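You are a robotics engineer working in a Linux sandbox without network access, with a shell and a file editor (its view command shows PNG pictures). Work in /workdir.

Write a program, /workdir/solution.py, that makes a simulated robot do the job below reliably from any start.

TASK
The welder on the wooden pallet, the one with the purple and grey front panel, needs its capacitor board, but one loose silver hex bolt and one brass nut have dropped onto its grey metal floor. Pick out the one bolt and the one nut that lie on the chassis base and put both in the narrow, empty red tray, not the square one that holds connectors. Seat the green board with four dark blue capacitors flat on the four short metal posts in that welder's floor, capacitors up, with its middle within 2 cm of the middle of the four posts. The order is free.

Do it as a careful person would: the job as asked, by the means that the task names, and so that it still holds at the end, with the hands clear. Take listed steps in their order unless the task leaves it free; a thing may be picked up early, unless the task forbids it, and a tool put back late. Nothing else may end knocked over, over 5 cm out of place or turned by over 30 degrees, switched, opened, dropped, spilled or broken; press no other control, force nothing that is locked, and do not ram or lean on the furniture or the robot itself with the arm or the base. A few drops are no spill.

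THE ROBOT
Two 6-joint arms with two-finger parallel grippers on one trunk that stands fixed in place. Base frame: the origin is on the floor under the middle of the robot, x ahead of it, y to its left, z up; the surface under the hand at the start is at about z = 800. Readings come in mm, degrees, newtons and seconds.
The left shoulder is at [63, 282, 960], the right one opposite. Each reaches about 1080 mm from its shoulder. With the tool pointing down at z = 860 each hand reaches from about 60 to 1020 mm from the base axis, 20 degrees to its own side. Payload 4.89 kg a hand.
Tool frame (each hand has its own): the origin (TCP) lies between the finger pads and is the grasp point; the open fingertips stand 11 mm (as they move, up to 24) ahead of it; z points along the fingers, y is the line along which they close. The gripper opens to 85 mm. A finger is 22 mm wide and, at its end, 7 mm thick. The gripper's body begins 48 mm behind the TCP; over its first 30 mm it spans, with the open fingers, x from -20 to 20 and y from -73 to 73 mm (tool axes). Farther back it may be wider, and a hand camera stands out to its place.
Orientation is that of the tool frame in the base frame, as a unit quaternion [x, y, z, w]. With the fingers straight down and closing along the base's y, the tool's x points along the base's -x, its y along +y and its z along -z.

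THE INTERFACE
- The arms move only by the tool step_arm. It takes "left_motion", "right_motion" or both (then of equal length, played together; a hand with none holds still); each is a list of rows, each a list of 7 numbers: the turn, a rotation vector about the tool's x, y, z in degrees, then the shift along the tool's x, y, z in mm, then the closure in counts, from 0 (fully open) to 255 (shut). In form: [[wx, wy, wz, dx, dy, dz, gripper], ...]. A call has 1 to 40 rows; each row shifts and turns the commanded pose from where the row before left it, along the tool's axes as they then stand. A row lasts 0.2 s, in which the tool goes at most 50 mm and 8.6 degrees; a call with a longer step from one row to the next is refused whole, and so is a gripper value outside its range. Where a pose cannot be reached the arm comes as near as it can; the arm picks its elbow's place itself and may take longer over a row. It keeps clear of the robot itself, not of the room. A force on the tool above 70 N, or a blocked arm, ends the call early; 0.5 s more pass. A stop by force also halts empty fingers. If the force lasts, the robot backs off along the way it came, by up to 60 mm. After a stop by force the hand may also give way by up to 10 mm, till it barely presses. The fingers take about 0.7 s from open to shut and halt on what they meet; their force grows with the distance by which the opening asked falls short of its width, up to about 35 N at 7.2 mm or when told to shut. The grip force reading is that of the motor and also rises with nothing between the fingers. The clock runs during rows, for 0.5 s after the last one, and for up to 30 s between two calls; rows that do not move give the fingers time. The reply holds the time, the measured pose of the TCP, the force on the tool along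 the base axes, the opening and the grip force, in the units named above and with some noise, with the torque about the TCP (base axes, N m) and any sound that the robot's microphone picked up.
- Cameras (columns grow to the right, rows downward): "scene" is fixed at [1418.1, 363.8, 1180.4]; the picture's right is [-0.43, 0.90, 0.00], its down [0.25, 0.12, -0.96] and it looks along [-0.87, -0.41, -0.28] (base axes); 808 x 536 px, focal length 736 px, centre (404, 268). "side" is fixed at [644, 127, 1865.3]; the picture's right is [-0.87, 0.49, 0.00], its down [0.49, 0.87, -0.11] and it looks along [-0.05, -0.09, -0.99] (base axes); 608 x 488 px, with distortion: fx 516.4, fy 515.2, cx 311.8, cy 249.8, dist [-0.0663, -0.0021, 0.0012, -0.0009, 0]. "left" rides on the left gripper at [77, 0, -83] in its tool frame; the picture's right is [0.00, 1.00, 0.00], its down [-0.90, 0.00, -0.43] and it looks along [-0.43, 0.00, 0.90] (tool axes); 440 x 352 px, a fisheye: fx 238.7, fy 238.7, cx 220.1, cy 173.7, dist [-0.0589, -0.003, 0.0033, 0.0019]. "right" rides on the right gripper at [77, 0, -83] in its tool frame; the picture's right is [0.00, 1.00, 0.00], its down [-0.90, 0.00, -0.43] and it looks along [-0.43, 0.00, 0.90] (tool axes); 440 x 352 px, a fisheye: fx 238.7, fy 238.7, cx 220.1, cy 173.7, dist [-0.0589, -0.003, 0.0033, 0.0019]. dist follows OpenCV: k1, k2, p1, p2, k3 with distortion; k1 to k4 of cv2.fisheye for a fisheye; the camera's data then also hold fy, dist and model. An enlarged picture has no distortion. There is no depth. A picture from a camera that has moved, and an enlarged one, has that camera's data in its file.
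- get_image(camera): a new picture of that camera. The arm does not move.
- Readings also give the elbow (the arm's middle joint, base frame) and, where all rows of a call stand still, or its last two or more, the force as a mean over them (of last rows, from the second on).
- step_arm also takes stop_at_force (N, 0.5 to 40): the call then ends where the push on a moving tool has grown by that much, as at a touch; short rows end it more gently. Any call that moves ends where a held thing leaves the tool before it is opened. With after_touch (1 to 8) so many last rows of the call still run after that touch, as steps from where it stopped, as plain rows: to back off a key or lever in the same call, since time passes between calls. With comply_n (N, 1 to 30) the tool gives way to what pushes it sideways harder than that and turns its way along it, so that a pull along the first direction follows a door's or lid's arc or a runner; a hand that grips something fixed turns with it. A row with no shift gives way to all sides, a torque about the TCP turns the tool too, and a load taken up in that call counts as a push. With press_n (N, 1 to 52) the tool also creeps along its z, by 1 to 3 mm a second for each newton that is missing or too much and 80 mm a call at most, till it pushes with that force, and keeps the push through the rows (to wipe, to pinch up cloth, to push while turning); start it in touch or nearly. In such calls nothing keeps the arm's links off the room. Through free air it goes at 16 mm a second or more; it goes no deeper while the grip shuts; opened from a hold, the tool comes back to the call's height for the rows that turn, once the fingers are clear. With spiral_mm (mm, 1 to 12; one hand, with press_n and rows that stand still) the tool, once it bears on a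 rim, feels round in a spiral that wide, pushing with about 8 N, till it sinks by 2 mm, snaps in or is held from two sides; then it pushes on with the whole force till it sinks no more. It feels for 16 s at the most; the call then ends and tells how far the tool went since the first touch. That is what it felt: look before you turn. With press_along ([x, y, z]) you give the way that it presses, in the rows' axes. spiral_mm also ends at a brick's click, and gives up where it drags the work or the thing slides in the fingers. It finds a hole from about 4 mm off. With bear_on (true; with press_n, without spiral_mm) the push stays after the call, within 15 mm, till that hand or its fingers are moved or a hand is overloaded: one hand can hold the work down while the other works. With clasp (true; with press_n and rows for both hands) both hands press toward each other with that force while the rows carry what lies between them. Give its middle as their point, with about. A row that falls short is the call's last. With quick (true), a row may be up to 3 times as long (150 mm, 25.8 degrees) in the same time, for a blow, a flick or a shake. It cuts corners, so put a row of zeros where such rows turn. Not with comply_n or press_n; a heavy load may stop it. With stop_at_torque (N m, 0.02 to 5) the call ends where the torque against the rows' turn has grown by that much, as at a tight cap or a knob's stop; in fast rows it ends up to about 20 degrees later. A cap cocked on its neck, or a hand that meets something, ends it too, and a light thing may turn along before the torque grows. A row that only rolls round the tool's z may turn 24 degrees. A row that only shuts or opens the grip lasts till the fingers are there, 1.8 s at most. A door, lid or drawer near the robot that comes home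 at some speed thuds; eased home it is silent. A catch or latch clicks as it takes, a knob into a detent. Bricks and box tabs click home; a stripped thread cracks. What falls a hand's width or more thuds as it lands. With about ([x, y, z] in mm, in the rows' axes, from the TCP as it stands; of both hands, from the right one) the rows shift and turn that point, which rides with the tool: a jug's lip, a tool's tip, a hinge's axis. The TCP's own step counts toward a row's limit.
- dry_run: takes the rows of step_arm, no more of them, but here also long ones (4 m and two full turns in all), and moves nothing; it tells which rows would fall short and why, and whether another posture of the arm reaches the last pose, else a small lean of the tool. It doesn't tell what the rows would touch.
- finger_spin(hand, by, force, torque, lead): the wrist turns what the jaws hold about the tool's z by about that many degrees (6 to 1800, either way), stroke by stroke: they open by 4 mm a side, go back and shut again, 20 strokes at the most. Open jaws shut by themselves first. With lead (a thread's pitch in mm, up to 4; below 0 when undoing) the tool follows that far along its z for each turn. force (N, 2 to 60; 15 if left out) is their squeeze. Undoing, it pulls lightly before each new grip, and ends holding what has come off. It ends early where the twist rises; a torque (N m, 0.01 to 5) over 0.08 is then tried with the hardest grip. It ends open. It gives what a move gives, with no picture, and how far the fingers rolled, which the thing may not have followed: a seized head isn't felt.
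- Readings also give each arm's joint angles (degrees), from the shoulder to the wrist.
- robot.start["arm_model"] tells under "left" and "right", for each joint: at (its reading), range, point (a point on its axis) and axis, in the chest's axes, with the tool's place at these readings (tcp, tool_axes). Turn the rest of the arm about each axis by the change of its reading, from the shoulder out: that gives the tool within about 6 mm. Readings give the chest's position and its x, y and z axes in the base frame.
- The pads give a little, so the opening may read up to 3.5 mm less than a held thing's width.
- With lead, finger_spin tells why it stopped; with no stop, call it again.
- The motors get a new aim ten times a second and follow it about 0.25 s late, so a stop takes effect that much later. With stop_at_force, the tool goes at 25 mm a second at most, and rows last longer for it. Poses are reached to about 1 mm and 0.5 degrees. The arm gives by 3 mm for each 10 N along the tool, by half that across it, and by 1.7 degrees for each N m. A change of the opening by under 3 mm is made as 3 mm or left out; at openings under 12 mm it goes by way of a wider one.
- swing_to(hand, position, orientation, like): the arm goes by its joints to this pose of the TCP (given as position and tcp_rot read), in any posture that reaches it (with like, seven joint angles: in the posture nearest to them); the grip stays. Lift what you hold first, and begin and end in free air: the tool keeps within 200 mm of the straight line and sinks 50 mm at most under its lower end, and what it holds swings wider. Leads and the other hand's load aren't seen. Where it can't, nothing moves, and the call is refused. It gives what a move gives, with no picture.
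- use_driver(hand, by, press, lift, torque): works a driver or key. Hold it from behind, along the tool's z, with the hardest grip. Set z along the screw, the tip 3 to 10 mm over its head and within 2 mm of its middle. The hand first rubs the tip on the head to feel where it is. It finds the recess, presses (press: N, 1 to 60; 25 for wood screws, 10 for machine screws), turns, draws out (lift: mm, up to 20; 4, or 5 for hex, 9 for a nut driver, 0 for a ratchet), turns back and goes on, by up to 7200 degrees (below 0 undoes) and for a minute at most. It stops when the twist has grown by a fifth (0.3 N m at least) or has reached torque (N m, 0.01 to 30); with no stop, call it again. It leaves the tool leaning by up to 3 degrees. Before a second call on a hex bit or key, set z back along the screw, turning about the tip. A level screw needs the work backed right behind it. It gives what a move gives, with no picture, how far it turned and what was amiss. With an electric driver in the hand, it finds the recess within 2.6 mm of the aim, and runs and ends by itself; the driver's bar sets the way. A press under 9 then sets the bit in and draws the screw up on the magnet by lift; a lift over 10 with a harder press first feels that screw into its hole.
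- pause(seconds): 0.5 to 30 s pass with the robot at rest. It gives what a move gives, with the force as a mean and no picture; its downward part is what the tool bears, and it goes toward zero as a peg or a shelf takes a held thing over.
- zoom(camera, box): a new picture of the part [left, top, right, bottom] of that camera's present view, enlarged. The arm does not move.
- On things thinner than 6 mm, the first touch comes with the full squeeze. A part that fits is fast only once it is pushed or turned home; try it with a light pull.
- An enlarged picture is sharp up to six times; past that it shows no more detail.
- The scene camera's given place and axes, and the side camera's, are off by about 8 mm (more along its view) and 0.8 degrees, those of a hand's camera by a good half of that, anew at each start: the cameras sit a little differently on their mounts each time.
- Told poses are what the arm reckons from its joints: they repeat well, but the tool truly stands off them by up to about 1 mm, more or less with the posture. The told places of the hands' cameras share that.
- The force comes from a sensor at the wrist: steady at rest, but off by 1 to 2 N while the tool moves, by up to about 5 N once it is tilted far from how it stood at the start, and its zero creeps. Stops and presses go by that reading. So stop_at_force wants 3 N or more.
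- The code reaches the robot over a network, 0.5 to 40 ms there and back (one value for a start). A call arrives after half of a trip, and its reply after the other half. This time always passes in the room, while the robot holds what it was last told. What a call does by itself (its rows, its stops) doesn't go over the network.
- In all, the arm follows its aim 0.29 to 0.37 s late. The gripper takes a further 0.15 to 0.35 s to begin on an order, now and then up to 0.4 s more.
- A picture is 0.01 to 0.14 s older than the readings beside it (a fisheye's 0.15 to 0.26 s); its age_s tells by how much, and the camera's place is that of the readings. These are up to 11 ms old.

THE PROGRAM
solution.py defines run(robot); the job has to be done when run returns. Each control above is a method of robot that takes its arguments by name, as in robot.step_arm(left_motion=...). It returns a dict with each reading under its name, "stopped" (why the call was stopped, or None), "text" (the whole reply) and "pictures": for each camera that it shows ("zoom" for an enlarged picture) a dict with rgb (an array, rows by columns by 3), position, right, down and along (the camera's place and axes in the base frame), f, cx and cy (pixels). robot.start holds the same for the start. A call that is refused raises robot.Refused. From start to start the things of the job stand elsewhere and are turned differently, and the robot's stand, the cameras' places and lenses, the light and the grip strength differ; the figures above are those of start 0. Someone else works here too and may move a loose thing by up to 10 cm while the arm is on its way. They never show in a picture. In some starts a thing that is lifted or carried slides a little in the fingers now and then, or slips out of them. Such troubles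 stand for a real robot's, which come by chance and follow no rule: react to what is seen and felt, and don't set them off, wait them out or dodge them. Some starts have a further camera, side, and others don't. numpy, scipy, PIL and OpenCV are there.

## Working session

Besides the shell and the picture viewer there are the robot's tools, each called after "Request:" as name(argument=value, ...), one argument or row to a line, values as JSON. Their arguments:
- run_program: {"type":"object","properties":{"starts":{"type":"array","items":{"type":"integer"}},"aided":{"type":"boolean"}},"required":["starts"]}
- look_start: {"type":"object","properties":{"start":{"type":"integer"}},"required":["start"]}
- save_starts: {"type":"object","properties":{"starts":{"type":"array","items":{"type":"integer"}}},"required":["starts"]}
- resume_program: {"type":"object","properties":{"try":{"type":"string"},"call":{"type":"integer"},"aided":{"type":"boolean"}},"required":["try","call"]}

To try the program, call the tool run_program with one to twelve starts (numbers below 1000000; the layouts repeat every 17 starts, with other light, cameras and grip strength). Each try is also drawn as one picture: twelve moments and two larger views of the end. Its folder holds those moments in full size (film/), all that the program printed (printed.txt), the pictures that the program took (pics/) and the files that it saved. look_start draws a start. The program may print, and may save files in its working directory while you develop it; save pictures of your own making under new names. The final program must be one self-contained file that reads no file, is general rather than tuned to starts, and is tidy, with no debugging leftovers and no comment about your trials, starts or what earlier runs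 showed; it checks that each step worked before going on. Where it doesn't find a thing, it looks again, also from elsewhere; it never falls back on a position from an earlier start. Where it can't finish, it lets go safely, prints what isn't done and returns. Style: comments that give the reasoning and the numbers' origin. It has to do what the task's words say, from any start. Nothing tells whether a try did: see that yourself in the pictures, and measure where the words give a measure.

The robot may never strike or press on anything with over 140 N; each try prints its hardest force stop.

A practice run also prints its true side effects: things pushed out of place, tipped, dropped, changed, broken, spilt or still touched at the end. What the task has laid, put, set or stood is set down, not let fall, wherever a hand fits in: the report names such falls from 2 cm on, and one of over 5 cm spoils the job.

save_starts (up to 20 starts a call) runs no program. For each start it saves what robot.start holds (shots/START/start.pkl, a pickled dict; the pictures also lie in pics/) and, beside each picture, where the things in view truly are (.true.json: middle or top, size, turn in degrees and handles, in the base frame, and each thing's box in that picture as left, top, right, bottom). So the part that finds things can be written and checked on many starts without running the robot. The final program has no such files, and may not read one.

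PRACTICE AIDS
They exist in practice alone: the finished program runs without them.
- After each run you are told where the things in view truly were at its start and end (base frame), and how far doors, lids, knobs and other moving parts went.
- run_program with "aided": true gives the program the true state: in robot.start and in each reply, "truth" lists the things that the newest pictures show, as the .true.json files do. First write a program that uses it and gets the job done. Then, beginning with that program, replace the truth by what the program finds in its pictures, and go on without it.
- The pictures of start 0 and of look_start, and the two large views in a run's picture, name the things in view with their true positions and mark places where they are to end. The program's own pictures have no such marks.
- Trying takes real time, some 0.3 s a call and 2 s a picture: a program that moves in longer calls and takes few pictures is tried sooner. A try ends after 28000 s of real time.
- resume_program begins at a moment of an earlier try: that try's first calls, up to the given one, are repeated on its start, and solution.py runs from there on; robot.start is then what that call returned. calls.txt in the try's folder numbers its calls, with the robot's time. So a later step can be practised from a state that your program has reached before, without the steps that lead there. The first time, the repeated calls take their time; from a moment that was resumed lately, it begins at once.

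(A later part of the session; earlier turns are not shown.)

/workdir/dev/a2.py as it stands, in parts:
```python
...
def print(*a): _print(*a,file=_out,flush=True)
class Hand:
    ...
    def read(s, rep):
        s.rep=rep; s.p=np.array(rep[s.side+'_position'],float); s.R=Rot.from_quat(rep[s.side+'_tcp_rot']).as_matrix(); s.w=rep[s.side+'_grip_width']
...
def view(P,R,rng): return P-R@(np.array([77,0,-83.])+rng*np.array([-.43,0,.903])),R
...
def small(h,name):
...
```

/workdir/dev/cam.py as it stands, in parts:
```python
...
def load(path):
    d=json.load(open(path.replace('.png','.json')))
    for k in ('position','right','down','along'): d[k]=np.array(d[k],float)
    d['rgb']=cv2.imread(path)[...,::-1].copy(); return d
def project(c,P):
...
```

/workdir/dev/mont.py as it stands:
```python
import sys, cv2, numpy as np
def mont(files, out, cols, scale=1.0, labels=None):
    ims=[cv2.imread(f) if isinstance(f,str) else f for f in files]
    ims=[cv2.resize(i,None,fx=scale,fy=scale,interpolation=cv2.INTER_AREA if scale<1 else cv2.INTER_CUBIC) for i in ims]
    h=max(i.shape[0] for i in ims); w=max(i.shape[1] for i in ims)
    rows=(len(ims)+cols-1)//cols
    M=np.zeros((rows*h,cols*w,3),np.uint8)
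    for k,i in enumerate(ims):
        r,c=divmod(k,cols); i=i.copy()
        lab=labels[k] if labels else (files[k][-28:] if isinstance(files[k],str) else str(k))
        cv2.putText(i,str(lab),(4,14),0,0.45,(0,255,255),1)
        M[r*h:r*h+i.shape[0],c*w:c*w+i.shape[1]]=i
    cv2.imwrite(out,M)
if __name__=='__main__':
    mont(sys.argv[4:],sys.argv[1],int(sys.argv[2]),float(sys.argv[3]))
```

View /workdir/dev/m1.png

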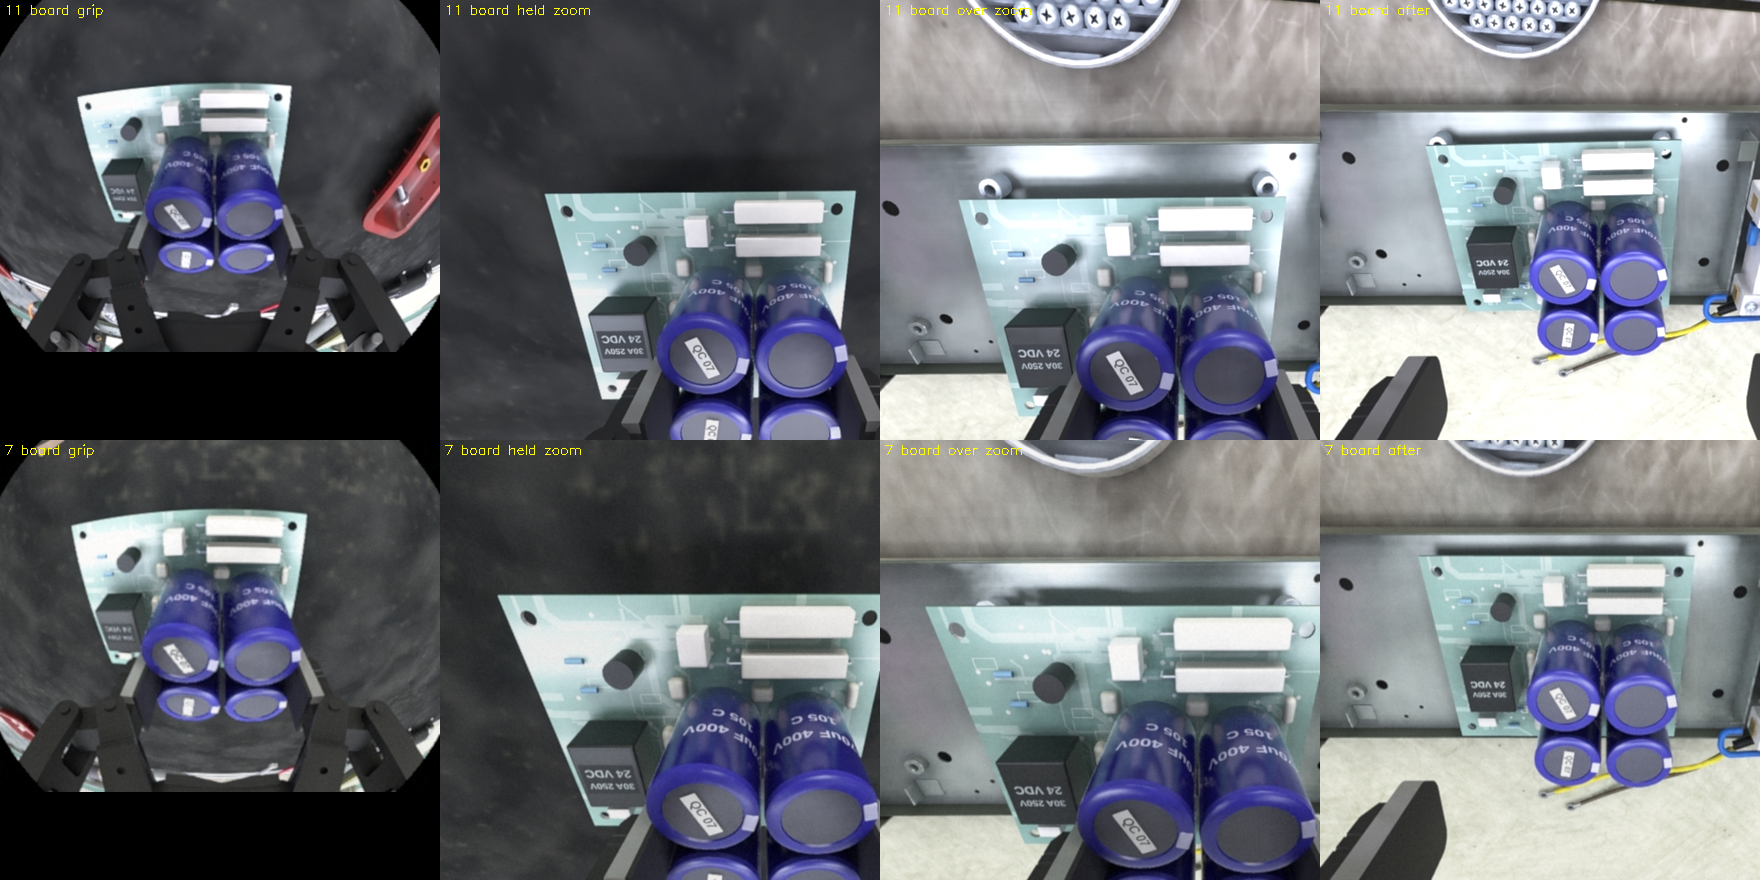

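View /workdir/dev/m2.png

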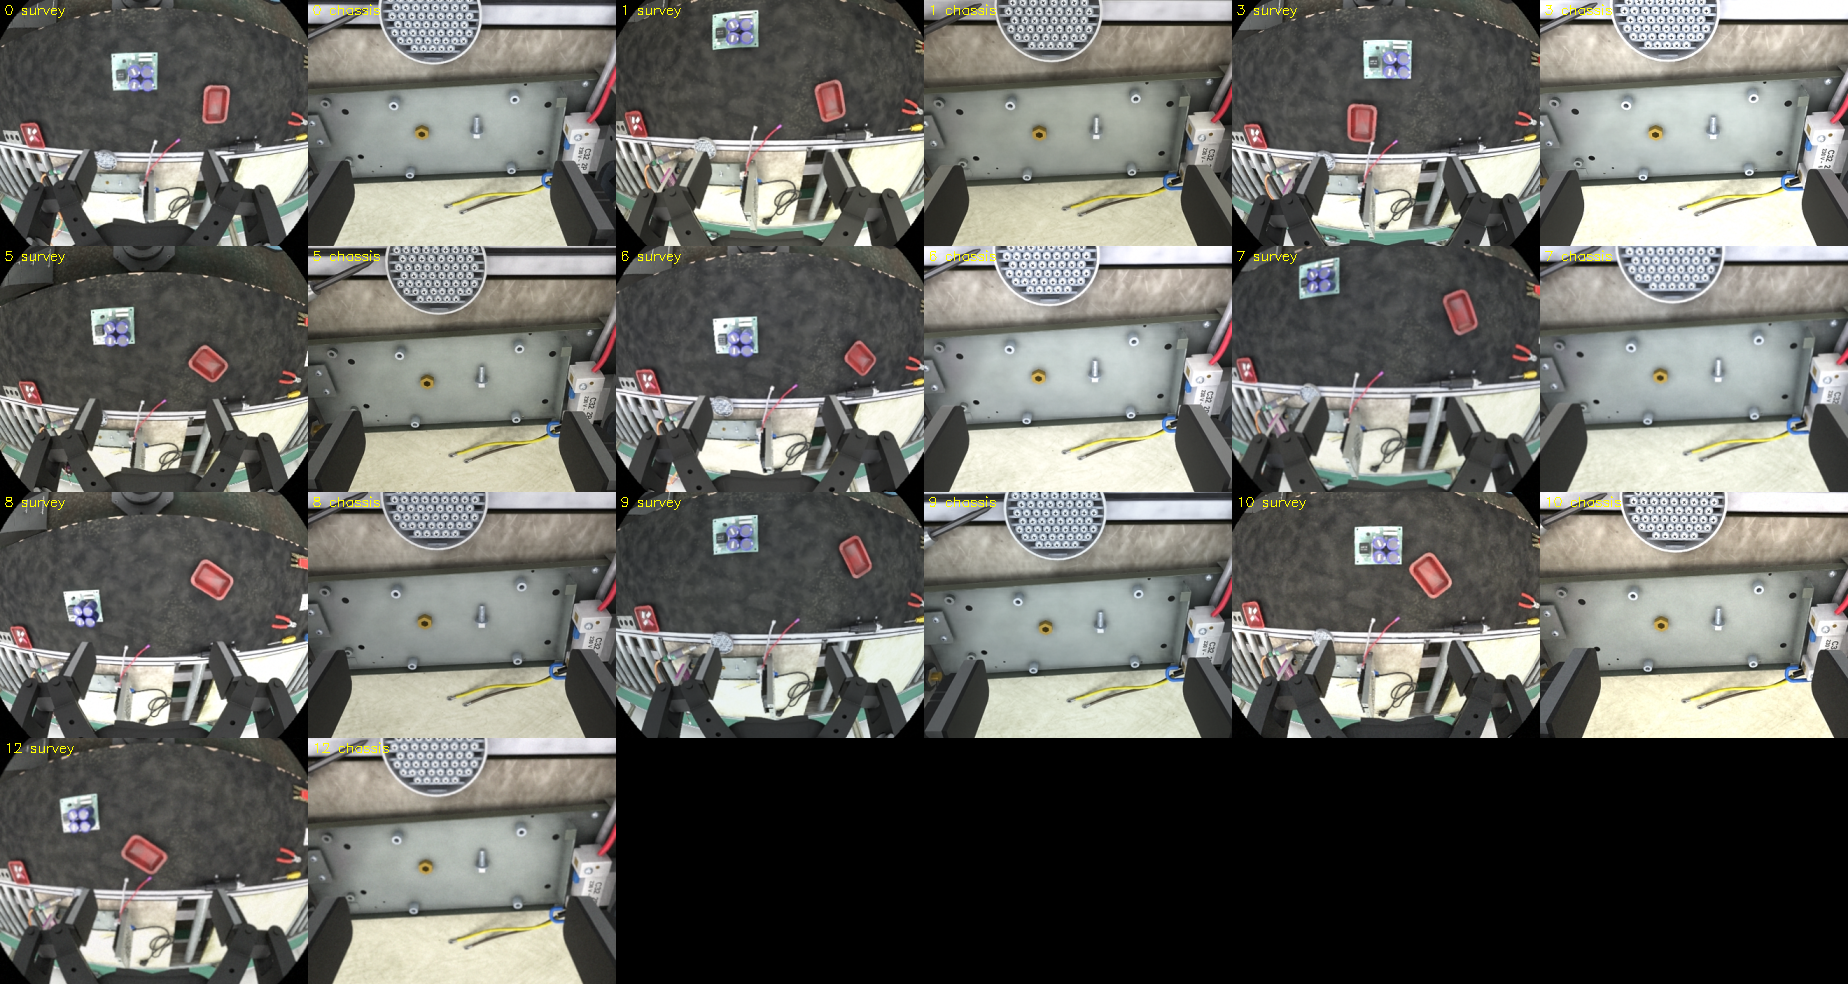

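```bash
cd /workdir/dev; cat > ba.py <<'E'
import pickle, glob, numpy as np, cv2
from scipy.spatial.transform import Rotation as Rot
from scipy.optimize import least_squares
from cam import project
np.set_printoptions(suppress=True, precision=2, linewidth=200)
def Rz(d): return Rot.from_euler('z',d,degrees=True).as_matrix()
def patch(c,P,half,res):
    g=np.arange(-half,half+1e-6,res); X,Y=np.meshgrid(g,g,indexing='ij')
    uv=project(c,P+np.stack([X,Y,0*X],-1)).astype(np.float32)-.5
    return cv2.remap(c['rgb'].astype(np.float32),uv[...,0],uv[...,1],cv2.INTER_LINEAR),g
def ring(c,P,kind):
    res=.15; ro,ri=(14.3,11.6) if kind=='cap' else (5,2.4)
    im,g=patch(c,P,ro+8,res)
    ch=(im[...,2]-im[...,:2].mean(-1))/(im.sum(-1)+30) if kind=='cap' else im.mean(-1)
    k=np.arange(-int(ro/res),int(ro/res)+1)*res; r=np.hypot(*np.meshgrid(k,k))
    a=((r>ri)&(r<ro)).astype(np.float32); b=((r<ri)&(r>(8.9 if kind=='cap' else -1))).astype(np.float32); t=a/a.sum()-b/b.sum()
    s=cv2.matchTemplate(ch,t,cv2.TM_CCORR); _,v,_,(j,i)=cv2.minMaxLoc(s); n=len(k)//2
    return project(c,P+[g[i+n],g[j+n],0]),v
M0=np.array([[-5.5,4.7,51],[-4,37.5,51],[29,4.7,51],[30,38.3,51],[-46,-56,2],[-46,56,2],[46,-56,2]])
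runs=[]
for f in sorted(glob.glob('../runs/00[45]_*/log.pkl')):
    L=pickle.load(open(f,'rb')); V=[l for l in L if l['tag']=='calib']; obs=[]
    B=V[0]['T']['capacitor board'][0]*[1,1,0]+[0,0,800]
    for vi,l in enumerate(V):
        for k,m in enumerate(M0):
            uv,v=ring(l['pic'],B+m,'cap' if k<4 else 'hole')
            if v>(0.08 if k<4 else 70): obs.append((vi,k,uv))
    runs.append((f,V,B,obs))
def fixed(l,x,mode,mount):
    c=dict(l['pic']); A=np.array([c['right'],c['down'],c['along']]); pos=c['position']
    if mode=='tool': pos=l['p']+l['R']@mount[0]; A=mount[1]@l['R'].T
    A2=Rot.from_rotvec(np.radians(x[3:6])).as_matrix()@A
    c.update(position=pos+x[:3]@A,right=A2[0],down=A2[1],along=A2[2]); return c
def res_run(x,run,M,mode):
    f,V,B,obs=run; mount=(np.array([77,0,-82.5]),np.array([[0,1,0],[-.9027,0,-.4303],[-.4303,0,.9027]]))
    C=[fixed(l,x,mode,mount) for l in V]; P=B+x[6:9]+M@Rz(x[9]).T
    return np.concatenate([(project(C[vi],P[k])-uv)*230/C[vi]['f'] for vi,k,uv in obs]+[x[:3]/4*.1,x[3:6]/.4*.1])
for mode in ('told','tool'):
    M=M0.copy().astype(float)
    def allres(z):
        M=M0.astype(float).copy(); M[:4]+=z[:12].reshape(4,3)
        return np.concatenate([res_run(z[12+10*i:22+10*i],r,M,mode) for i,r in enumerate(runs)])
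    s=least_squares(allres,np.zeros(12+10*len(runs)),loss='soft_l1',f_scale=.3)
    M[:4]+=s.x[:12].reshape(4,3); print(mode,'\n',M[:4])
    for i,r in enumerate(runs):
        x=s.x[12+10*i:22+10*i]; e=res_run(x,r,M,mode)[:-6]
        print(r[0][8:20],len(r[3]),x,'med %.2f max %.2f'%(np.median(abs(e)),abs(e).max()))
E
python3 ba.py
```

```text
told 
 [[-5.51  4.73 49.94]
 [-3.65 37.82 49.75]
 [28.9   4.6  50.76]
 [30.2  38.67 50.15]]
004_start4/l 28 [ 1.19 -3.11  1.59  0.54 -0.26  0.19 -0.76 -0.16 -0.92  0.44] med 0.18 max 0.76
005_start0/l 21 [ 5.88 -4.98 -4.8   0.88  0.38 -1.43  0.59 -0.59 -3.46 -1.69] med 0.17 max 2.10
005_start1/l 21 [ 1.87 -2.5   4.04  0.53 -0.22  0.22  0.5  -0.14 -1.84  0.16] med 0.10 max 0.86
005_start10/ 21 [-4.17  0.51  2.76  0.18 -0.04  0.31  1.13 -0.04 -1.59 -0.42] med 0.10 max 0.85
005_start11/ 18 [ 3.92 -4.77 -4.03  0.99  0.26 -2.34 -0.31  0.   -4.31 -2.12] med 0.29 max 1.53
005_start12/ 21 [ 1.7  -4.61  4.48  1.04  0.49 -0.1  -1.05 -0.16 -2.48  0.09] med 0.08 max 0.41
005_start2/l 21 [ 1.9  -4.94  5.11  0.12  0.27  0.24 -0.46 -0.09 -0.47  0.27] med 0.14 max 1.53
005_start3/l 21 [-0.57 -4.59  6.57  0.4  -0.32  0.29 -1.01 -0.66 -0.83  0.43] med 0.08 max 0.36
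005_start5/l 21 [ 1.78 -5.96 -6.41  0.23  0.55 -0.56  0.6  -0.5  -2.57 -0.86] med 0.13 max 1.64
005_start6/l 21 [ 3.37 -4.61  0.99  0.99  0.27 -1.02 -0.88 -0.92 -2.87 -0.92] med 0.15 max 0.45
005_start7/l 21 [-0.24  0.33  8.43 -0.04  0.42  0.54 -1.37 -0.85 -1.66  0.46] med 0.11 max 0.46
005_start8/l 21 [ 1.12 -2.13  4.3   0.42 -0.04 -0.05 -1.81 -0.57 -2.58  0.14] med 0.10 max 0.54
005_start9/l 21 [-1.41 -9.65 -6.51  0.81  0.28 -1.38 -0.4  -0.92 -3.2  -0.9 ] med 0.16 max 1.76
tool 
 [[-5.52  4.72 49.92]
 [-3.66 37.82 49.73]
 [28.88  4.58 50.77]
 [30.19 38.65 50.15]]
004_start4/l 28 [ 1.05 -3.07  1.46  0.56 -0.28  0.34 -0.15 -0.28 -0.97  0.59] med 0.19 max 0.95
005_start0/l 21 [ 5.95 -4.83 -4.78  0.9   0.42 -1.34  0.1  -0.12 -3.33 -1.58] med 0.23 max 1.97
005_start1/l 21 [ 2.44 -2.17  3.73  0.5  -0.06  0.13 -0.28  0.18 -1.82  0.06] med 0.12 max 0.73
005_start10/ 21 [-4.1   0.72  3.    0.17 -0.03  0.38  0.29 -0.09 -1.76 -0.34] med 0.12 max 0.85
005_start11/ 18 [ 3.37 -4.64 -3.98  0.99  0.14 -2.33  0.55 -0.06 -4.33 -2.06] med 0.29 max 1.56
005_start12/ 21 [ 1.6  -4.13  3.47  1.03  0.49 -0.08 -0.24  0.07 -1.19  0.12] med 0.09 max 0.45
005_start2/l 21 [ 1.25 -4.49  5.25  0.12  0.15  0.4   0.07 -0.26 -0.39  0.51] med 0.14 max 1.61
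005_start3/l 21 [-0.36 -4.17  6.09  0.42 -0.27  0.22 -0.37 -0.52 -0.14  0.4 ] med 0.12 max 0.36
005_start5/l 21 [ 1.55 -5.4  -7.32  0.23  0.48 -0.57  0.17 -0.04 -1.67 -0.77] med 0.14 max 1.67
005_start6/l 21 [ 3.21 -4.53  0.24  1.11  0.2  -0.75 -0.16 -0.58 -1.79 -0.54] med 0.14 max 0.49
005_start7/l 21 [-0.15  0.74  8.04 -0.01  0.42  0.39 -0.36 -0.24 -0.96  0.32] med 0.13 max 0.46
005_start8/l 21 [ 1.09 -1.85  3.81  0.43  0.01 -0.09 -0.74 -0.67 -1.95  0.03] med 0.11 max 0.48
005_start9/l 21 [-1.53 -9.46 -6.76  0.85  0.2  -1.3  -0.01 -0.3  -3.   -0.86] med 0.14 max 1.70
```

```bash
cd /workdir/dev; cat > ba2.py <<'E'
exec(open('ba.py').read().split("runs=[]")[0])
import ba_dummy if False else None
E
sed -i '/ba_dummy/d' ba2.py; cat >> ba2.py <<'E'
M0=np.array([[-5.5,4.7,50],[-3.7,37.8,50],[28.9,4.6,50.5],[30.2,38.6,50],[-46,-56,2],[-46,56,2],[46,-56,2]])
runs=[]; ims=[]
for f in sorted(glob.glob('../runs/00[45]_*/log.pkl')):
    L=pickle.load(open(f,'rb')); V=[l for l in L if l['tag'] in('calib',)]; obs=[]
    B=V[0]['T']['capacitor board'][0]*[1,1,0]+[0,0,800]
    for vi,l in enumerate(V):
        c=l['pic']
        # common shift from a wide search on the capacitors
        im,g=patch(c,B+[0,0,50],80,.5); ch=(im[...,2]-im[...,:2].mean(-1))/(im.sum(-1)+30)
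        k=np.arange(-110,111)*.5; X,Y=np.meshgrid(k,k,indexing='ij'); t=np.zeros_like(X,np.float32)
        for m in M0[:4]:
            r=np.hypot(X-m[0],Y-m[1]); t+=((r>11.6)&(r<14.3))*1.-((r<11.6)&(r>8))*1.
        s=cv2.matchTemplate(ch,t,cv2.TM_CCORR); _,v,_,(j,i)=cv2.minMaxLoc(s); d=np.array([g[i+110],g[j+110],0])
        o=c['rgb'][...,::-1].copy()
        for k,m in enumerate(M0):
            uv,v=ring(c,B+m+d,'cap' if k<4 else 'hole')
            if v>(0.08 if k<4 else 70): obs.append((vi,k,uv)); cv2.circle(o,tuple(int(a*8) for a in uv-.5),12,(0,0,255),-1,shift=3)
        if '11' in f or 'start9' in f: ims.append(o)
    runs.append((f,V,B,obs))
from mont import mont; mont(ims,'m1.png',3)
src=open('ba.py').read(); exec(src[src.index('def fixed'):src.index("for mode in")])
for mode in ('told','tool'):
    def allres(z):
        M=M0.astype(float).copy(); M[:4]+=z[:12].reshape(4,3)
        return np.concatenate([res_run(z[12+10*i:22+10*i],r,M,mode) for i,r in enumerate(runs)])
    s=least_squares(allres,np.zeros(12+10*len(runs)),loss='soft_l1',f_scale=.3)
    M=M0.copy(); M[:4]+=s.x[:12].reshape(4,3); print(mode,'\n',M[:4])
    for i,r in enumerate(runs):
        x=s.x[12+10*i:22+10*i]; e=res_run(x,r,M,mode)[:-6]
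        print(r[0][8:20],len(r[3]),x,'med %.2f max %.2f'%(np.median(abs(e)),abs(e).max()))
E
python3 ba2.py
```

```text
told 
 [[-5.55  4.67 50.05]
 [-3.7  37.81 49.86]
 [28.88  4.6  50.81]
 [30.15 38.66 50.28]]
004_start4/l 28 [ 1.2  -2.86  1.61  0.48 -0.27  0.23 -0.75 -0.15 -0.9   0.48] med 0.15 max 0.70
005_start0/l 21 [ 5.68 -5.03 -4.77  0.9   0.34 -1.3   0.6  -0.62 -3.37 -1.54] med 0.19 max 2.06
005_start1/l 21 [ 1.65 -2.38  4.04  0.51 -0.27  0.3   0.49 -0.17 -1.78  0.28] med 0.08 max 0.59
005_start10/ 21 [-4.1   0.5   2.73  0.19 -0.03  0.41  1.13 -0.06 -1.54 -0.3 ] med 0.11 max 0.86
005_start11/ 18 [ 4.16 -4.56 -3.85  0.95  0.3  -2.26 -0.34 -0.03 -4.31 -2.02] med 0.26 max 1.72
005_start12/ 21 [ 1.47 -4.27  4.39  0.97  0.43 -0.1  -1.03 -0.11 -2.36  0.14] med 0.08 max 0.43
005_start2/l 21 [ 1.59 -4.78  5.08  0.09  0.21  0.26 -0.47 -0.15 -0.4   0.32] med 0.14 max 1.53
005_start3/l 21 [-0.64 -4.47  6.44  0.38 -0.34  0.25 -1.03 -0.64 -0.73  0.41] med 0.07 max 0.35
005_start5/l 21 [ 1.49 -5.98 -6.6   0.24  0.48 -0.32  0.59 -0.54 -2.56 -0.63] med 0.13 max 1.66
005_start6/l 21 [ 2.71 -4.4   1.02  0.93  0.1  -0.45 -0.88 -0.94 -2.96 -0.33] med 0.15 max 0.54
005_start7/l 21 [-0.28  0.46  8.48 -0.07  0.41  0.53 -1.32 -0.84 -1.72  0.46] med 0.10 max 0.51
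005_start8/l 21 [ 1.47 -1.79  4.19  0.37  0.04 -0.06 -1.8  -0.54 -2.37  0.1 ] med 0.11 max 0.54
005_start9/l 21 [-1.31 -9.4  -6.36  0.78  0.31 -1.04 -0.36 -0.9  -2.97 -0.56] med 0.16 max 0.64
tool 
 [[-5.56  4.66 50.05]
 [-3.7  37.8  49.83]
 [28.85  4.58 50.83]
 [30.13 38.63 50.29]]
004_start4/l 28 [ 1.17 -2.79  1.47  0.51 -0.25  0.35 -0.13 -0.27 -0.94  0.59] med 0.18 max 0.87
005_start0/l 21 [ 6.02 -4.88 -4.78  0.92  0.44 -1.45  0.11 -0.13 -3.19 -1.67] med 0.20 max 1.91
005_start1/l 21 [ 2.13 -2.04  3.75  0.48 -0.12  0.22 -0.28  0.16 -1.78  0.19] med 0.11 max 0.72
005_start10/ 21 [-4.03  0.7   2.99  0.18 -0.02  0.47  0.29 -0.12 -1.73 -0.23] med 0.11 max 0.86
005_start11/ 18 [ 3.62 -4.46 -3.81  0.95  0.2  -2.29  0.53 -0.09 -4.35 -2.01] med 0.27 max 1.74
005_start12/ 21 [ 1.39 -3.79  3.36  0.97  0.43 -0.08 -0.22  0.12 -1.07  0.16] med 0.08 max 0.40
005_start2/l 21 [ 1.08 -4.29  5.24  0.08  0.12  0.42  0.09 -0.31 -0.35  0.56] med 0.12 max 1.63
005_start3/l 21 [-0.43 -4.04  5.96  0.39 -0.29  0.18 -0.38 -0.51 -0.04  0.37] med 0.11 max 0.44
005_start5/l 21 [ 1.28 -5.4  -7.52  0.23  0.41 -0.33  0.16 -0.08 -1.66 -0.55] med 0.14 max 1.69
005_start6/l 21 [ 2.54 -4.37  0.29  1.06  0.03 -0.15 -0.16 -0.6  -1.91  0.08] med 0.15 max 0.52
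005_start7/l 21 [-0.17  0.88  8.11 -0.04  0.42  0.39 -0.31 -0.23 -1.02  0.32] med 0.13 max 0.51
005_start8/l 21 [ 1.46 -1.49  3.7   0.38  0.09 -0.11 -0.73 -0.64 -1.73 -0.01] med 0.11 max 0.48
005_start9/l 21 [-1.4  -9.15 -6.61  0.8   0.23 -0.97  0.02 -0.28 -2.77 -0.52] med 0.15 max 0.72
```

View /workdir/dev/m1.png

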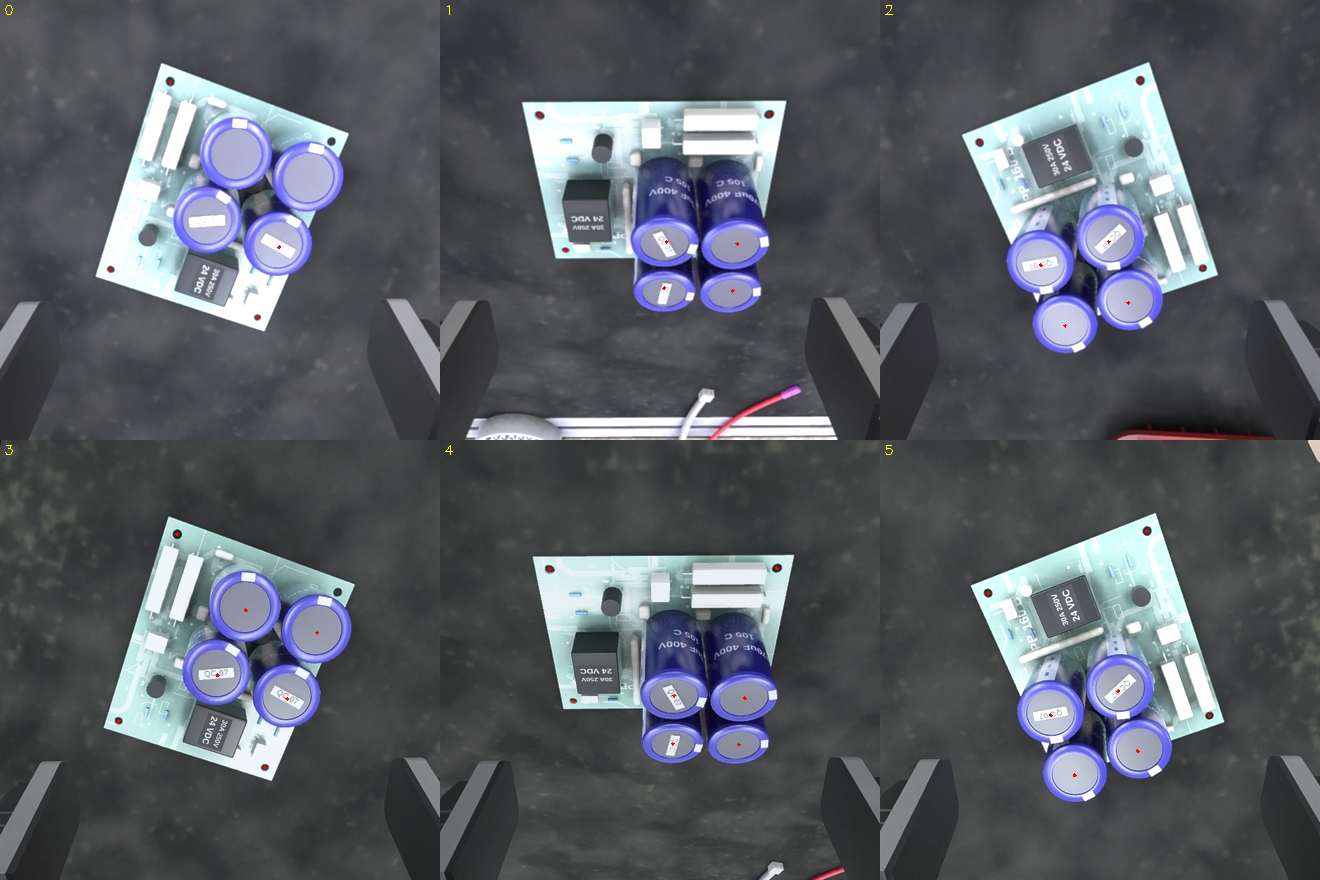

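```bash
cd /workdir/dev; cat > v_geom.py <<'E'
import cv2
import numpy as np
from scipy.ndimage import gaussian_filter1d
from scipy.optimize import least_squares
from scipy.spatial.transform import Rotation

UP = np.array([0.0, 0.0, 1.0])


def turn(degrees):
    return Rotation.from_euler("z", degrees, degrees=True).as_matrix()


def unit(v):
    return v / np.linalg.norm(v, axis=-1, keepdims=True)


def wrap(degrees, period=360.0):
    return (degrees + period / 2) % period - period / 2


def at_height(point, z):
    return np.array([point[0], point[1], z], float)


class Pose:
    """A rigid placement: x -> p + R x."""

    def __init__(self, p, R=np.eye(3)):
        self.p, self.R = np.array(p, float), R

    def __call__(self, points):
        return self.p + np.asarray(points, float) @ self.R.T

    def __mul__(self, other):
        return Pose(self(other.p), self.R @ other.R)

    def inverse(self):
        return Pose(-self.R.T @ self.p, self.R.T)

    def shifted(self, by):
        return Pose(self.p + by, self.R)

    def nudged(self, x):
        """Shifted by x[:3] and turned about its own origin by the rotation vector x[3:] (degrees)."""
        return Pose(self.p + x[:3], Rotation.from_rotvec(x[3:], degrees=True).as_matrix() @ self.R)

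    @property
    def yaw(self):
        return np.degrees(np.arctan2(-self.R[0, 1], self.R[1, 1]))

    @property
    def tilt(self):
        return np.degrees(np.arccos(np.clip(self.R[2, 2], -1, 1)))


class View:
    """A picture together with the pose of its camera (x right, y down, z along the view)."""

    def __init__(self, picture, camera=None):
        self.lens = picture
        self.rgb = np.asarray(picture["rgb"], np.float32)
        self.camera = camera or Pose(picture["position"], np.column_stack(
            [picture["right"], picture["down"], picture["along"]]))

    def pixels(self, points):
        x, y, z = np.moveaxis(self.camera.inverse()(points), -1, 0)
        lens, r = self.lens, np.maximum(np.hypot(x, y), 1e-9)
        angle = np.arctan2(r, z)
        if lens.get("model") == "fisheye":
            radius = angle * (1 + sum(k * angle ** (2 * i + 2) for i, k in enumerate(lens["dist"])))
        else:
            radius = np.tan(np.minimum(angle, 1.3))
            if lens.get("model") == "radial":
                radius = radius * (1 + lens["dist"][0] * np.minimum(radius, 1.5) ** 2)
        return np.stack([lens["cx"] + lens["f"] * radius * x / r,
                         lens["cy"] + lens.get("fy", lens["f"]) * radius * y / r], -1)

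    def colours(self, points):
        uv = (self.pixels(points) - 0.5).astype(np.float32)
        return cv2.remap(self.rgb, uv[..., 0], uv[..., 1], cv2.INTER_LINEAR, borderMode=cv2.BORDER_REPLICATE)

    def shows(self, points):
        uv = self.pixels(points)
        return ((uv > 2) & (uv < np.array(self.rgb.shape[1::-1]) - 2)).all(-1)


class Map:
    """A view redrawn to scale on the x-y plane of a frame: rows run along x, columns along y."""

    def __init__(self, view, frame, half, step):
        self.view, self.frame, self.step = view, frame, step
        nx, ny = (np.broadcast_to(half, 2) / step).astype(int)
        self.x, self.y = np.mgrid[-nx:nx + 1, -ny:ny + 1] * step
        self.points = frame(np.stack([self.x, self.y, 0 * self.x], -1))
        self.seen = view.shows(self.points)
        self.rgb = view.colours(self.points)

    def best(self, score):
        cell = np.unravel_index(np.argmax(score), score.shape)
        return score[cell], self.points[cell]
E
cat > v_board.py <<'E'

BOARD_HALF = np.array([53.0, 63.0])
BOARD_THICK = 1.6
CAPS = np.array([[-5.5, 4.7, 50.0], [-3.7, 37.8, 50.0], [28.9, 4.6, 50.0], [30.1, 38.6, 50.0]])
CAP_RADIUS, LID_RADIUS = 15.0, 11.5
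POSTS = np.array([[x, y, 0.0] for x in (-46, 46) for y in (-56, 56)])
POST_RADIUS, POST_HOLE = 4.5, 2.1


def tones(rgb):
    """Brightness, red against green and blue against yellow, as log ratios: shading and exposure
    then shift them instead of scaling them. The 25 keeps the grain of dark places small."""
    r, g, b = np.moveaxis(np.log(rgb + 25), -1, 0)
    return np.stack([(r + g + b) / 3, r - g, b - (r + g) / 2], -1)


EDGE_WEIGHTS = np.array([1.0, 3.0, 3.0], np.float32)


def circles(centres, radius, count):
    a = np.arange(count) * 2 * np.pi / count
    normals = np.tile(np.column_stack([np.cos(a), np.sin(a), 0 * a]), (len(centres), 1))
    return np.repeat(centres, count, axis=0) + radius * normals, normals


def find_edges(view, pose, points, normals, reach):
    step = 0.1
    offsets = np.arange(-reach - 1, reach + 1.01, step)
    p, n = pose(points), normals @ pose.R.T
    along = np.cross(pose.R[:, 2], n)
    line = p[:, None] + offsets[:, None] * n[:, None]
    profile = tones(sum(view.colours(line + s * along[:, None]) for s in (-0.4, 0, 0.4)) / 3)
    slope = np.linalg.norm(gaussian_filter1d(profile, 0.3 / step, axis=1, order=1) * EDGE_WEIGHTS, axis=-1) / step
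    pick = np.argmax(slope * np.clip(1.5 - np.abs(offsets) / reach, 0, 1), axis=1)
    rows = np.arange(len(p))
    good = (slope[rows, pick] > 0.05) & view.shows(p) & (np.abs(offsets[pick]) < reach)
    planes = unit(np.cross(line[rows, pick] - view.camera.p, along))
    return points[good], planes[good] @ view.camera.R


def misses(camera, pose, edges):
    points, planes = edges
    return np.sum(camera.inverse()(pose(points)) * planes, axis=1)


def fit(view, pose, contour, reaches, level=False):
    free = np.array([1, 1, 1, not level, not level, 1.0])
    for reach in reaches:
        points, normals = contour(pose.inverse()(view.camera.p))
        edges = find_edges(view, pose, points, normals, reach)
        pose = pose.nudged(free * least_squares(
            lambda x: np.append(misses(view.camera, pose.nudged(free * x), edges), 0.03 * x),
            np.zeros(6), loss="cauchy", f_scale=0.15 * reach).x)
    return pose, np.sum(np.abs(misses(view.camera, pose, edges)) < 0.5) / len(points), edges


def lid_contour(eye):
    return circles(CAPS, LID_RADIUS, 24)


def board_contour(eye):
    points, normals = [], []
    for n in np.array([[1.0, 0, 0], [-1, 0, 0], [0, 1, 0], [0, -1, 0]]):
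        side = np.cross(UP, n)
        out, length = np.abs(n[:2]) @ BOARD_HALF, np.abs(side[:2]) @ BOARD_HALF
        z = 0.0 if eye @ n > out else BOARD_THICK
        for s in np.arange(2 - length, length - 1, 2.5):
            p = out * n + s * side + z * UP
            ray = p + np.linspace(0, CAPS[0, 2], 9)[:, None] * (eye - p) / (eye - p)[2]
            if np.linalg.norm(ray[:, None, :2] - CAPS[:, :2], axis=-1).min() > CAP_RADIUS + 2:
                points.append(p)
                normals.append(n)
    lids = lid_contour(eye)
    return np.vstack([lids[0], *points]), np.vstack([lids[1], *normals])


def ring_score(chart, channel, inner, edge, outer):
    """How much higher the channel is just outside a circle of radius edge than just inside it."""
    n = int(outer / chart.step) + 1
    r = np.hypot(*np.mgrid[-n:n + 1, -n:n + 1]) * chart.step
    outside, inside = (r > edge) & (r <= outer), (r >= inner) & (r <= edge)
    return cv2.filter2D(channel, -1, outside / outside.sum() - inside / inside.sum()) * chart.seen


def find_pattern(chart, score, pattern, yaws):
    score = np.sqrt(np.maximum(cv2.dilate(score, np.ones((3, 3))), 0))
    n = int(np.linalg.norm(pattern, axis=1).max() / chart.step) + 2
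    padded, (h, w) = np.pad(score, n), score.shape
    found = []
    for yaw in yaws:
        cells = np.round(pattern @ turn(yaw).T / chart.step).astype(int) + n
        value, point = chart.best(np.prod([padded[i:i + h, j:j + w] for i, j, _ in cells], axis=0))
        found.append((np.sqrt(value), Pose(point, chart.frame.R @ turn(yaw))))
    return max(found, key=lambda f: f[0])


CLUSTER = CAPS.mean(axis=0)


def find_board(view, guess, spread, yaws=range(0, 90, 3), quarters=(0, 90, 180, 270)):
    chart = Map(view, guess * Pose(CLUSTER), spread + 45, 0.7)
    value, top = find_pattern(chart, ring_score(chart, tones(chart.rgb)[..., 2], 8.5, LID_RADIUS, 14.5), CAPS - CLUSTER, yaws)
    fits = []
    for quarter in quarters:
        pose = fit(view, top * Pose(-turn(quarter) @ CLUSTER, turn(quarter)), lid_contour, (2.5, 1.5))[0]
        fits.append(fit(view, pose, board_contour, (6, 3, 1.5, 1)))
    return max(fits, key=lambda f: f[1]) + (value, [round(f[1], 2) for f in fits])
E
cat > t_board.py <<'E'
import pickle,glob,sys,time
exec(open('v_geom.py').read()); exec(open('v_board.py').read())
np.set_printoptions(suppress=True, precision=2, linewidth=200)
AX=np.array([[0,1,0],[-.9027,0,-.4303],[-.4303,0,.9027]]); OFF=AX@[77,0,-82.5]
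def mk(l,x=np.zeros(6)):
    v=View(l['pic']); c=Pose(l['p']+v.camera.R@OFF,v.camera.R)*Pose(np.zeros(3)).nudged(x); v.camera=c; return v
if __name__=='__main__':
  runs=[]
  for f in sorted(glob.glob('../runs/00[45]_*/log.pkl')):
    L=pickle.load(open(f,'rb')); V=[l for l in L if l['tag']=='calib']; B=V[0]['T']['capacitor board'][0]*[1,1,0]+[0,0,800]
    t=time.time(); R=[find_board(mk(l),Pose(B),20) for l in V]
    print(f[8:20],[(round(r[1],2),round(r[3],2),r[4]) for r in R].__repr__().replace('np.float64','').replace('np.float32',''),'%.1f'%(time.time()-t))
    runs.append((f,V,B,[r[2] for r in R]))
  pickle.dump(runs,open('edges.pkl','wb'))
E
python3 t_board.py
cat > ba3.py <<'E'
from t_board import *
runs=pickle.load(open('edges.pkl','rb'))
cams=[[mk(l).camera for l in r[1]] for r in runs]
def adj(pts,z):
    p=pts.copy(); top=p[:,2]>20; k=np.argmin(np.linalg.norm(p[:,None]-CAPS,axis=-1),1); n=unit(p-CAPS[k])
    p[top]+=(z[:12].reshape(4,3)[k]+n*z[12])[top]; p[~top,:2]*=1+z[13:15]/BOARD_HALF; return p
def rr(i,x,z):
    f,V,B,E=runs[i]; b=Pose(B).nudged(np.r_[x[6:9],0,0,x[9]])
    return np.concatenate([misses(c*Pose(np.zeros(3)).nudged(x[:6]),b,(adj(e[0],z),e[1])) for c,e in zip(cams[i],E)]+[x[:3]/4,x[3:6]/.35])
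from scipy.sparse import lil_matrix
n=len(runs); sizes=[len(rr(i,np.zeros(10),np.zeros(15))) for i in range(n)]; S=lil_matrix((sum(sizes),15+10*n)); o=0
for i,s in enumerate(sizes): S[o:o+s,:15]=1; S[o:o+s,15+10*i:25+10*i]=1; o+=s
F=lambda z:np.concatenate([rr(i,z[15+10*i:25+10*i],z[:15]) for i in range(n)])
z=least_squares(F,np.zeros(15+10*n),jac_sparsity=S,x_scale='jac').x
z=least_squares(F,z,loss='soft_l1',f_scale=.3,jac_sparsity=S,x_scale='jac').x
print(CAPS+z[:12].reshape(4,3),LID_RADIUS+z[12],BOARD_HALF+z[13:15])
for i in range(n):
    x=z[15+10*i:25+10*i]; e=rr(i,x,z[:15]); print(runs[i][0][8:20],x,'med %.2f p90 %.2f'%(np.median(abs(e)),np.percentile(abs(e),90)))
E
python3 ba3.py
```

```text
004_start4/l [((0.91), (0.36), [(0.91), (0.52), (0.63), (0.61)]), ((0.97), (0.27), [(0.97), (0.71), (0.56), (0.64)]), ((0.9), (0.32), [(0.9), (0.48), (0.52), (0.5)]), ((0.91), (0.32), [(0.91), (0.5), (0.58), (0.57)])] 1.1
005_start0/l [((0.88), (0.28), [(0.88), (0.54), (0.61), (0.56)]), ((0.93), (0.28), [(0.93), (0.6), (0.63), (0.68)]), ((0.96), (0.35), [(0.96), (0.65), (0.66), (0.58)])] 0.8
005_start1/l [((0.91), (0.35), [(0.91), (0.51), (0.4), (0.46)]), ((0.94), (0.33), [(0.94), (0.5), (0.48), (0.52)]), ((0.88), (0.35), [(0.88), (0.52), (0.43), (0.47)])] 0.7
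005_start10/ [((0.94), (0.34), [(0.94), (0.6), (0.65), (0.6)]), ((0.94), (0.32), [(0.94), (0.68), (0.62), (0.71)]), ((0.88), (0.39), [(0.88), (0.7), (0.69), (0.75)])] 0.7
005_start11/ [((0.54), (0.19), [(0.54), (0.41), (0.34), (0.34)]), ((0.94), (0.26), [(0.94), (0.5), (0.47), (0.34)]), ((0.83), (0.35), [(0.83), (0.39), (0.36), (0.36)])] 0.8
005_start12/ [((0.74), (0.32), [(0.74), (0.67), (0.69), (0.56)]), ((0.94), (0.31), [(0.94), (0.64), (0.65), (0.72)]), ((0.9), (0.36), [(0.9), (0.72), (0.74), (0.67)])] 0.8
005_start2/l [((0.86), (0.26), [(0.86), (0.52), (0.49), (0.52)]), ((0.94), (0.36), [(0.94), (0.55), (0.59), (0.57)]), ((0.92), (0.31), [(0.92), (0.59), (0.57), (0.52)])] 0.7
005_start3/l [((0.92), (0.33), [(0.92), (0.45), (0.37), (0.4)]), ((0.94), (0.36), [(0.94), (0.51), (0.51), (0.46)]), ((0.91), (0.36), [(0.91), (0.44), (0.49), (0.45)])] 0.7
005_start5/l [((0.86), (0.29), [(0.86), (0.6), (0.7), (0.67)]), ((0.93), (0.3), [(0.93), (0.61), (0.62), (0.64)]), ((0.92), (0.35), [(0.92), (0.62), (0.69), (0.66)])] 0.8
005_start6/l [((0.85), (0.28), [(0.85), (0.4), (0.41), (0.39)]), ((0.94), (0.3), [(0.94), (0.58), (0.51), (0.41)]), ((0.93), (0.33), [(0.93), (0.48), (0.47), (0.44)])] 0.7
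005_start7/l [((0.86), (0.31), [(0.86), (0.52), (0.59), (0.51)]), ((0.95), (0.32), [(0.95), (0.59), (0.55), (0.6)]), ((0.87), (0.34), [(0.87), (0.63), (0.59), (0.68)])] 0.8
005_start8/l [((0.89), (0.33), [(0.89), (0.54), (0.52), (0.49)]), ((0.93), (0.34), [(0.93), (0.58), (0.52), (0.63)]), ((0.94), (0.36), [(0.94), (0.59), (0.6), (0.57)])] 0.8
005_start9/l [((0.88), (0.28), [(0.88), (0.5), (0.41), (0.34)]), ((0.91), (0.28), [(0.91), (0.52), (0.49), (0.45)]), ((0.93), (0.35), [(0.93), (0.45), (0.41), (0.38)])] 0.8
Still running in the background as job /tmp/bash_jobs.1000/a36359f86ac2 (pid 1987).
```

```bash
cd /workdir/dev; kill -- -$(cat /tmp/bash_jobs.1000/a36359f86ac2/pid); python3 - <<'E'
s=open('v_board.py').read()
s=s.replace("""    return pose, np.sum(np.abs(misses(view.camera, pose, edges)) < 0.5) / len(points), edges""",
"""    edges = find_edges(view, pose, points, normals, 2.5)
    close = np.abs(misses(view.camera, pose, edges)) < 0.5
    return pose, close.sum() / len(points), (edges[0][close], edges[1][close])""")
open('v_board.py','w').write(s)
s=open('ba3.py').read()
a=s.index("from scipy.sparse"); b=s.index("print(CAPS")
s=s[:a]+'''n=len(runs); z=np.zeros(15+10*n)
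for it in range(5):
    J=[];r=[]
    for i in range(n):
        x=z[15+10*i:25+10*i]; e=rr(i,x,z[:15]); j=np.zeros((len(e),len(z)))
        for k in range(15): d=np.zeros(15); d[k]=1e-3; j[:,k]=(rr(i,x,z[:15]+d)-e)/1e-3
        for k in range(10): d=np.zeros(10); d[k]=1e-3; j[:,15+10*i+k]=(rr(i,x+d,z[:15])-e)/1e-3
        J.append(j); r.append(e)
    J=np.vstack(J); r=np.concatenate(r); z-=np.linalg.solve(J.T@J,J.T@r)
'''+s[b:]
open('ba3.py','w').write(s)
E
timeout 100 python3 t_board.py | head -6; timeout 200 python3 ba3.py
```

```text
004_start4/l [((0.83), (0.36), [(0.83), (0.33), (0.46), (0.43)]), ((0.91), (0.27), [(0.91), (0.55), (0.42), (0.43)]), ((0.88), (0.32), [(0.88), (0.31), (0.37), (0.37)]), ((0.88), (0.32), [(0.88), (0.39), (0.38), (0.38)])] 1.3
005_start0/l [((0.88), (0.28), [(0.88), (0.39), (0.39), (0.32)]), ((0.9), (0.28), [(0.9), (0.43), (0.38), (0.41)]), ((0.86), (0.35), [(0.86), (0.39), (0.47), (0.36)])] 1.0
005_start1/l [((0.87), (0.35), [(0.87), (0.36), (0.33), (0.35)]), ((0.85), (0.33), [(0.85), (0.37), (0.36), (0.31)]), ((0.85), (0.35), [(0.85), (0.36), (0.31), (0.35)])] 0.9
005_start10/ [((0.87), (0.34), [(0.87), (0.42), (0.4), (0.34)]), ((0.9), (0.32), [(0.9), (0.44), (0.34), (0.43)]), ((0.77), (0.39), [(0.77), (0.39), (0.37), (0.42)])] 0.9
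005_start11/ [((0.43), (0.19), [(0.43), (0.31), (0.24), (0.18)]), ((0.85), (0.26), [(0.85), (0.35), (0.33), (0.19)]), ((0.74), (0.35), [(0.74), (0.27), (0.29), (0.29)])] 1.0
005_start12/ [((0.45), (0.32), [(0.45), (0.42), (0.45), (0.32)]), ((0.82), (0.31), [(0.82), (0.41), (0.5), (0.4)]), ((0.79), (0.36), [(0.79), (0.38), (0.41), (0.42)])] 1.0
[[-5.8   4.62 47.25]
 [-4.17 35.59 47.23]
 [26.6   4.66 47.19]
 [27.55 36.49 47.08]] 10.535539085487974 [49.67 59.12]
004_start4/l [ 1.68 -0.16 14.77 -0.08  0.1   0.06  0.12 -0.39  2.6   0.09] med 0.13 p90 0.29
005_start0/l [ 3.11 -0.88  7.32 -0.27  0.18 -0.25  0.28 -0.43  2.19  0.04] med 0.13 p90 0.29
005_start1/l [ 1.1  -0.63 16.03 -0.35  0.35  0.   -0.08  0.04  2.64 -0.08] med 0.11 p90 0.29
005_start10/ [-4.15  1.9  15.81 -0.    0.1  -0.17  0.4  -0.25  1.93 -0.58] med 0.13 p90 0.33
005_start11/ [ 5.2   0.11 10.08 -0.06 -0.89  0.65  1.41 -0.87 -0.2  -0.59] med 0.33 p90 0.76
005_start12/ [ 1.73 10.33 28.55  3.89 -1.29 -1.69  1.69 -3.92 -7.38  2.07] med 0.76 p90 3.76
005_start2/l [ 0.56 -3.27 18.6   0.04 -0.01 -0.13  0.3  -0.28  2.54  0.22] med 0.13 p90 0.35
005_start3/l [-1.09 -3.35 19.53 -0.32  0.45 -0.03 -0.32 -0.67  2.54  0.19] med 0.12 p90 0.30
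005_start5/l [ 0.48 -2.2   4.94  0.25 -0.24 -0.22  0.07 -0.06  3.12 -0.06] med 0.11 p90 0.31
005_start6/l [ 1.76  0.17 12.77 -0.22  0.14  0.11 -0.14 -0.85  2.61  0.03] med 0.14 p90 0.29
005_start7/l [ 0.05  1.41 22.17  0.16 -0.47 -0.07 -0.26 -0.11  1.69 -0.08] med 0.14 p90 0.35
005_start8/l [-0.13  1.07 16.59  0.07  0.29 -0.21 -0.74 -0.78  2.09  0.42] med 0.13 p90 0.29
005_start9/l [-2.98 -4.07  5.65 -0.    0.13  0.16 -0.05 -0.55  2.53  0.31] med 0.12 p90 0.30
```

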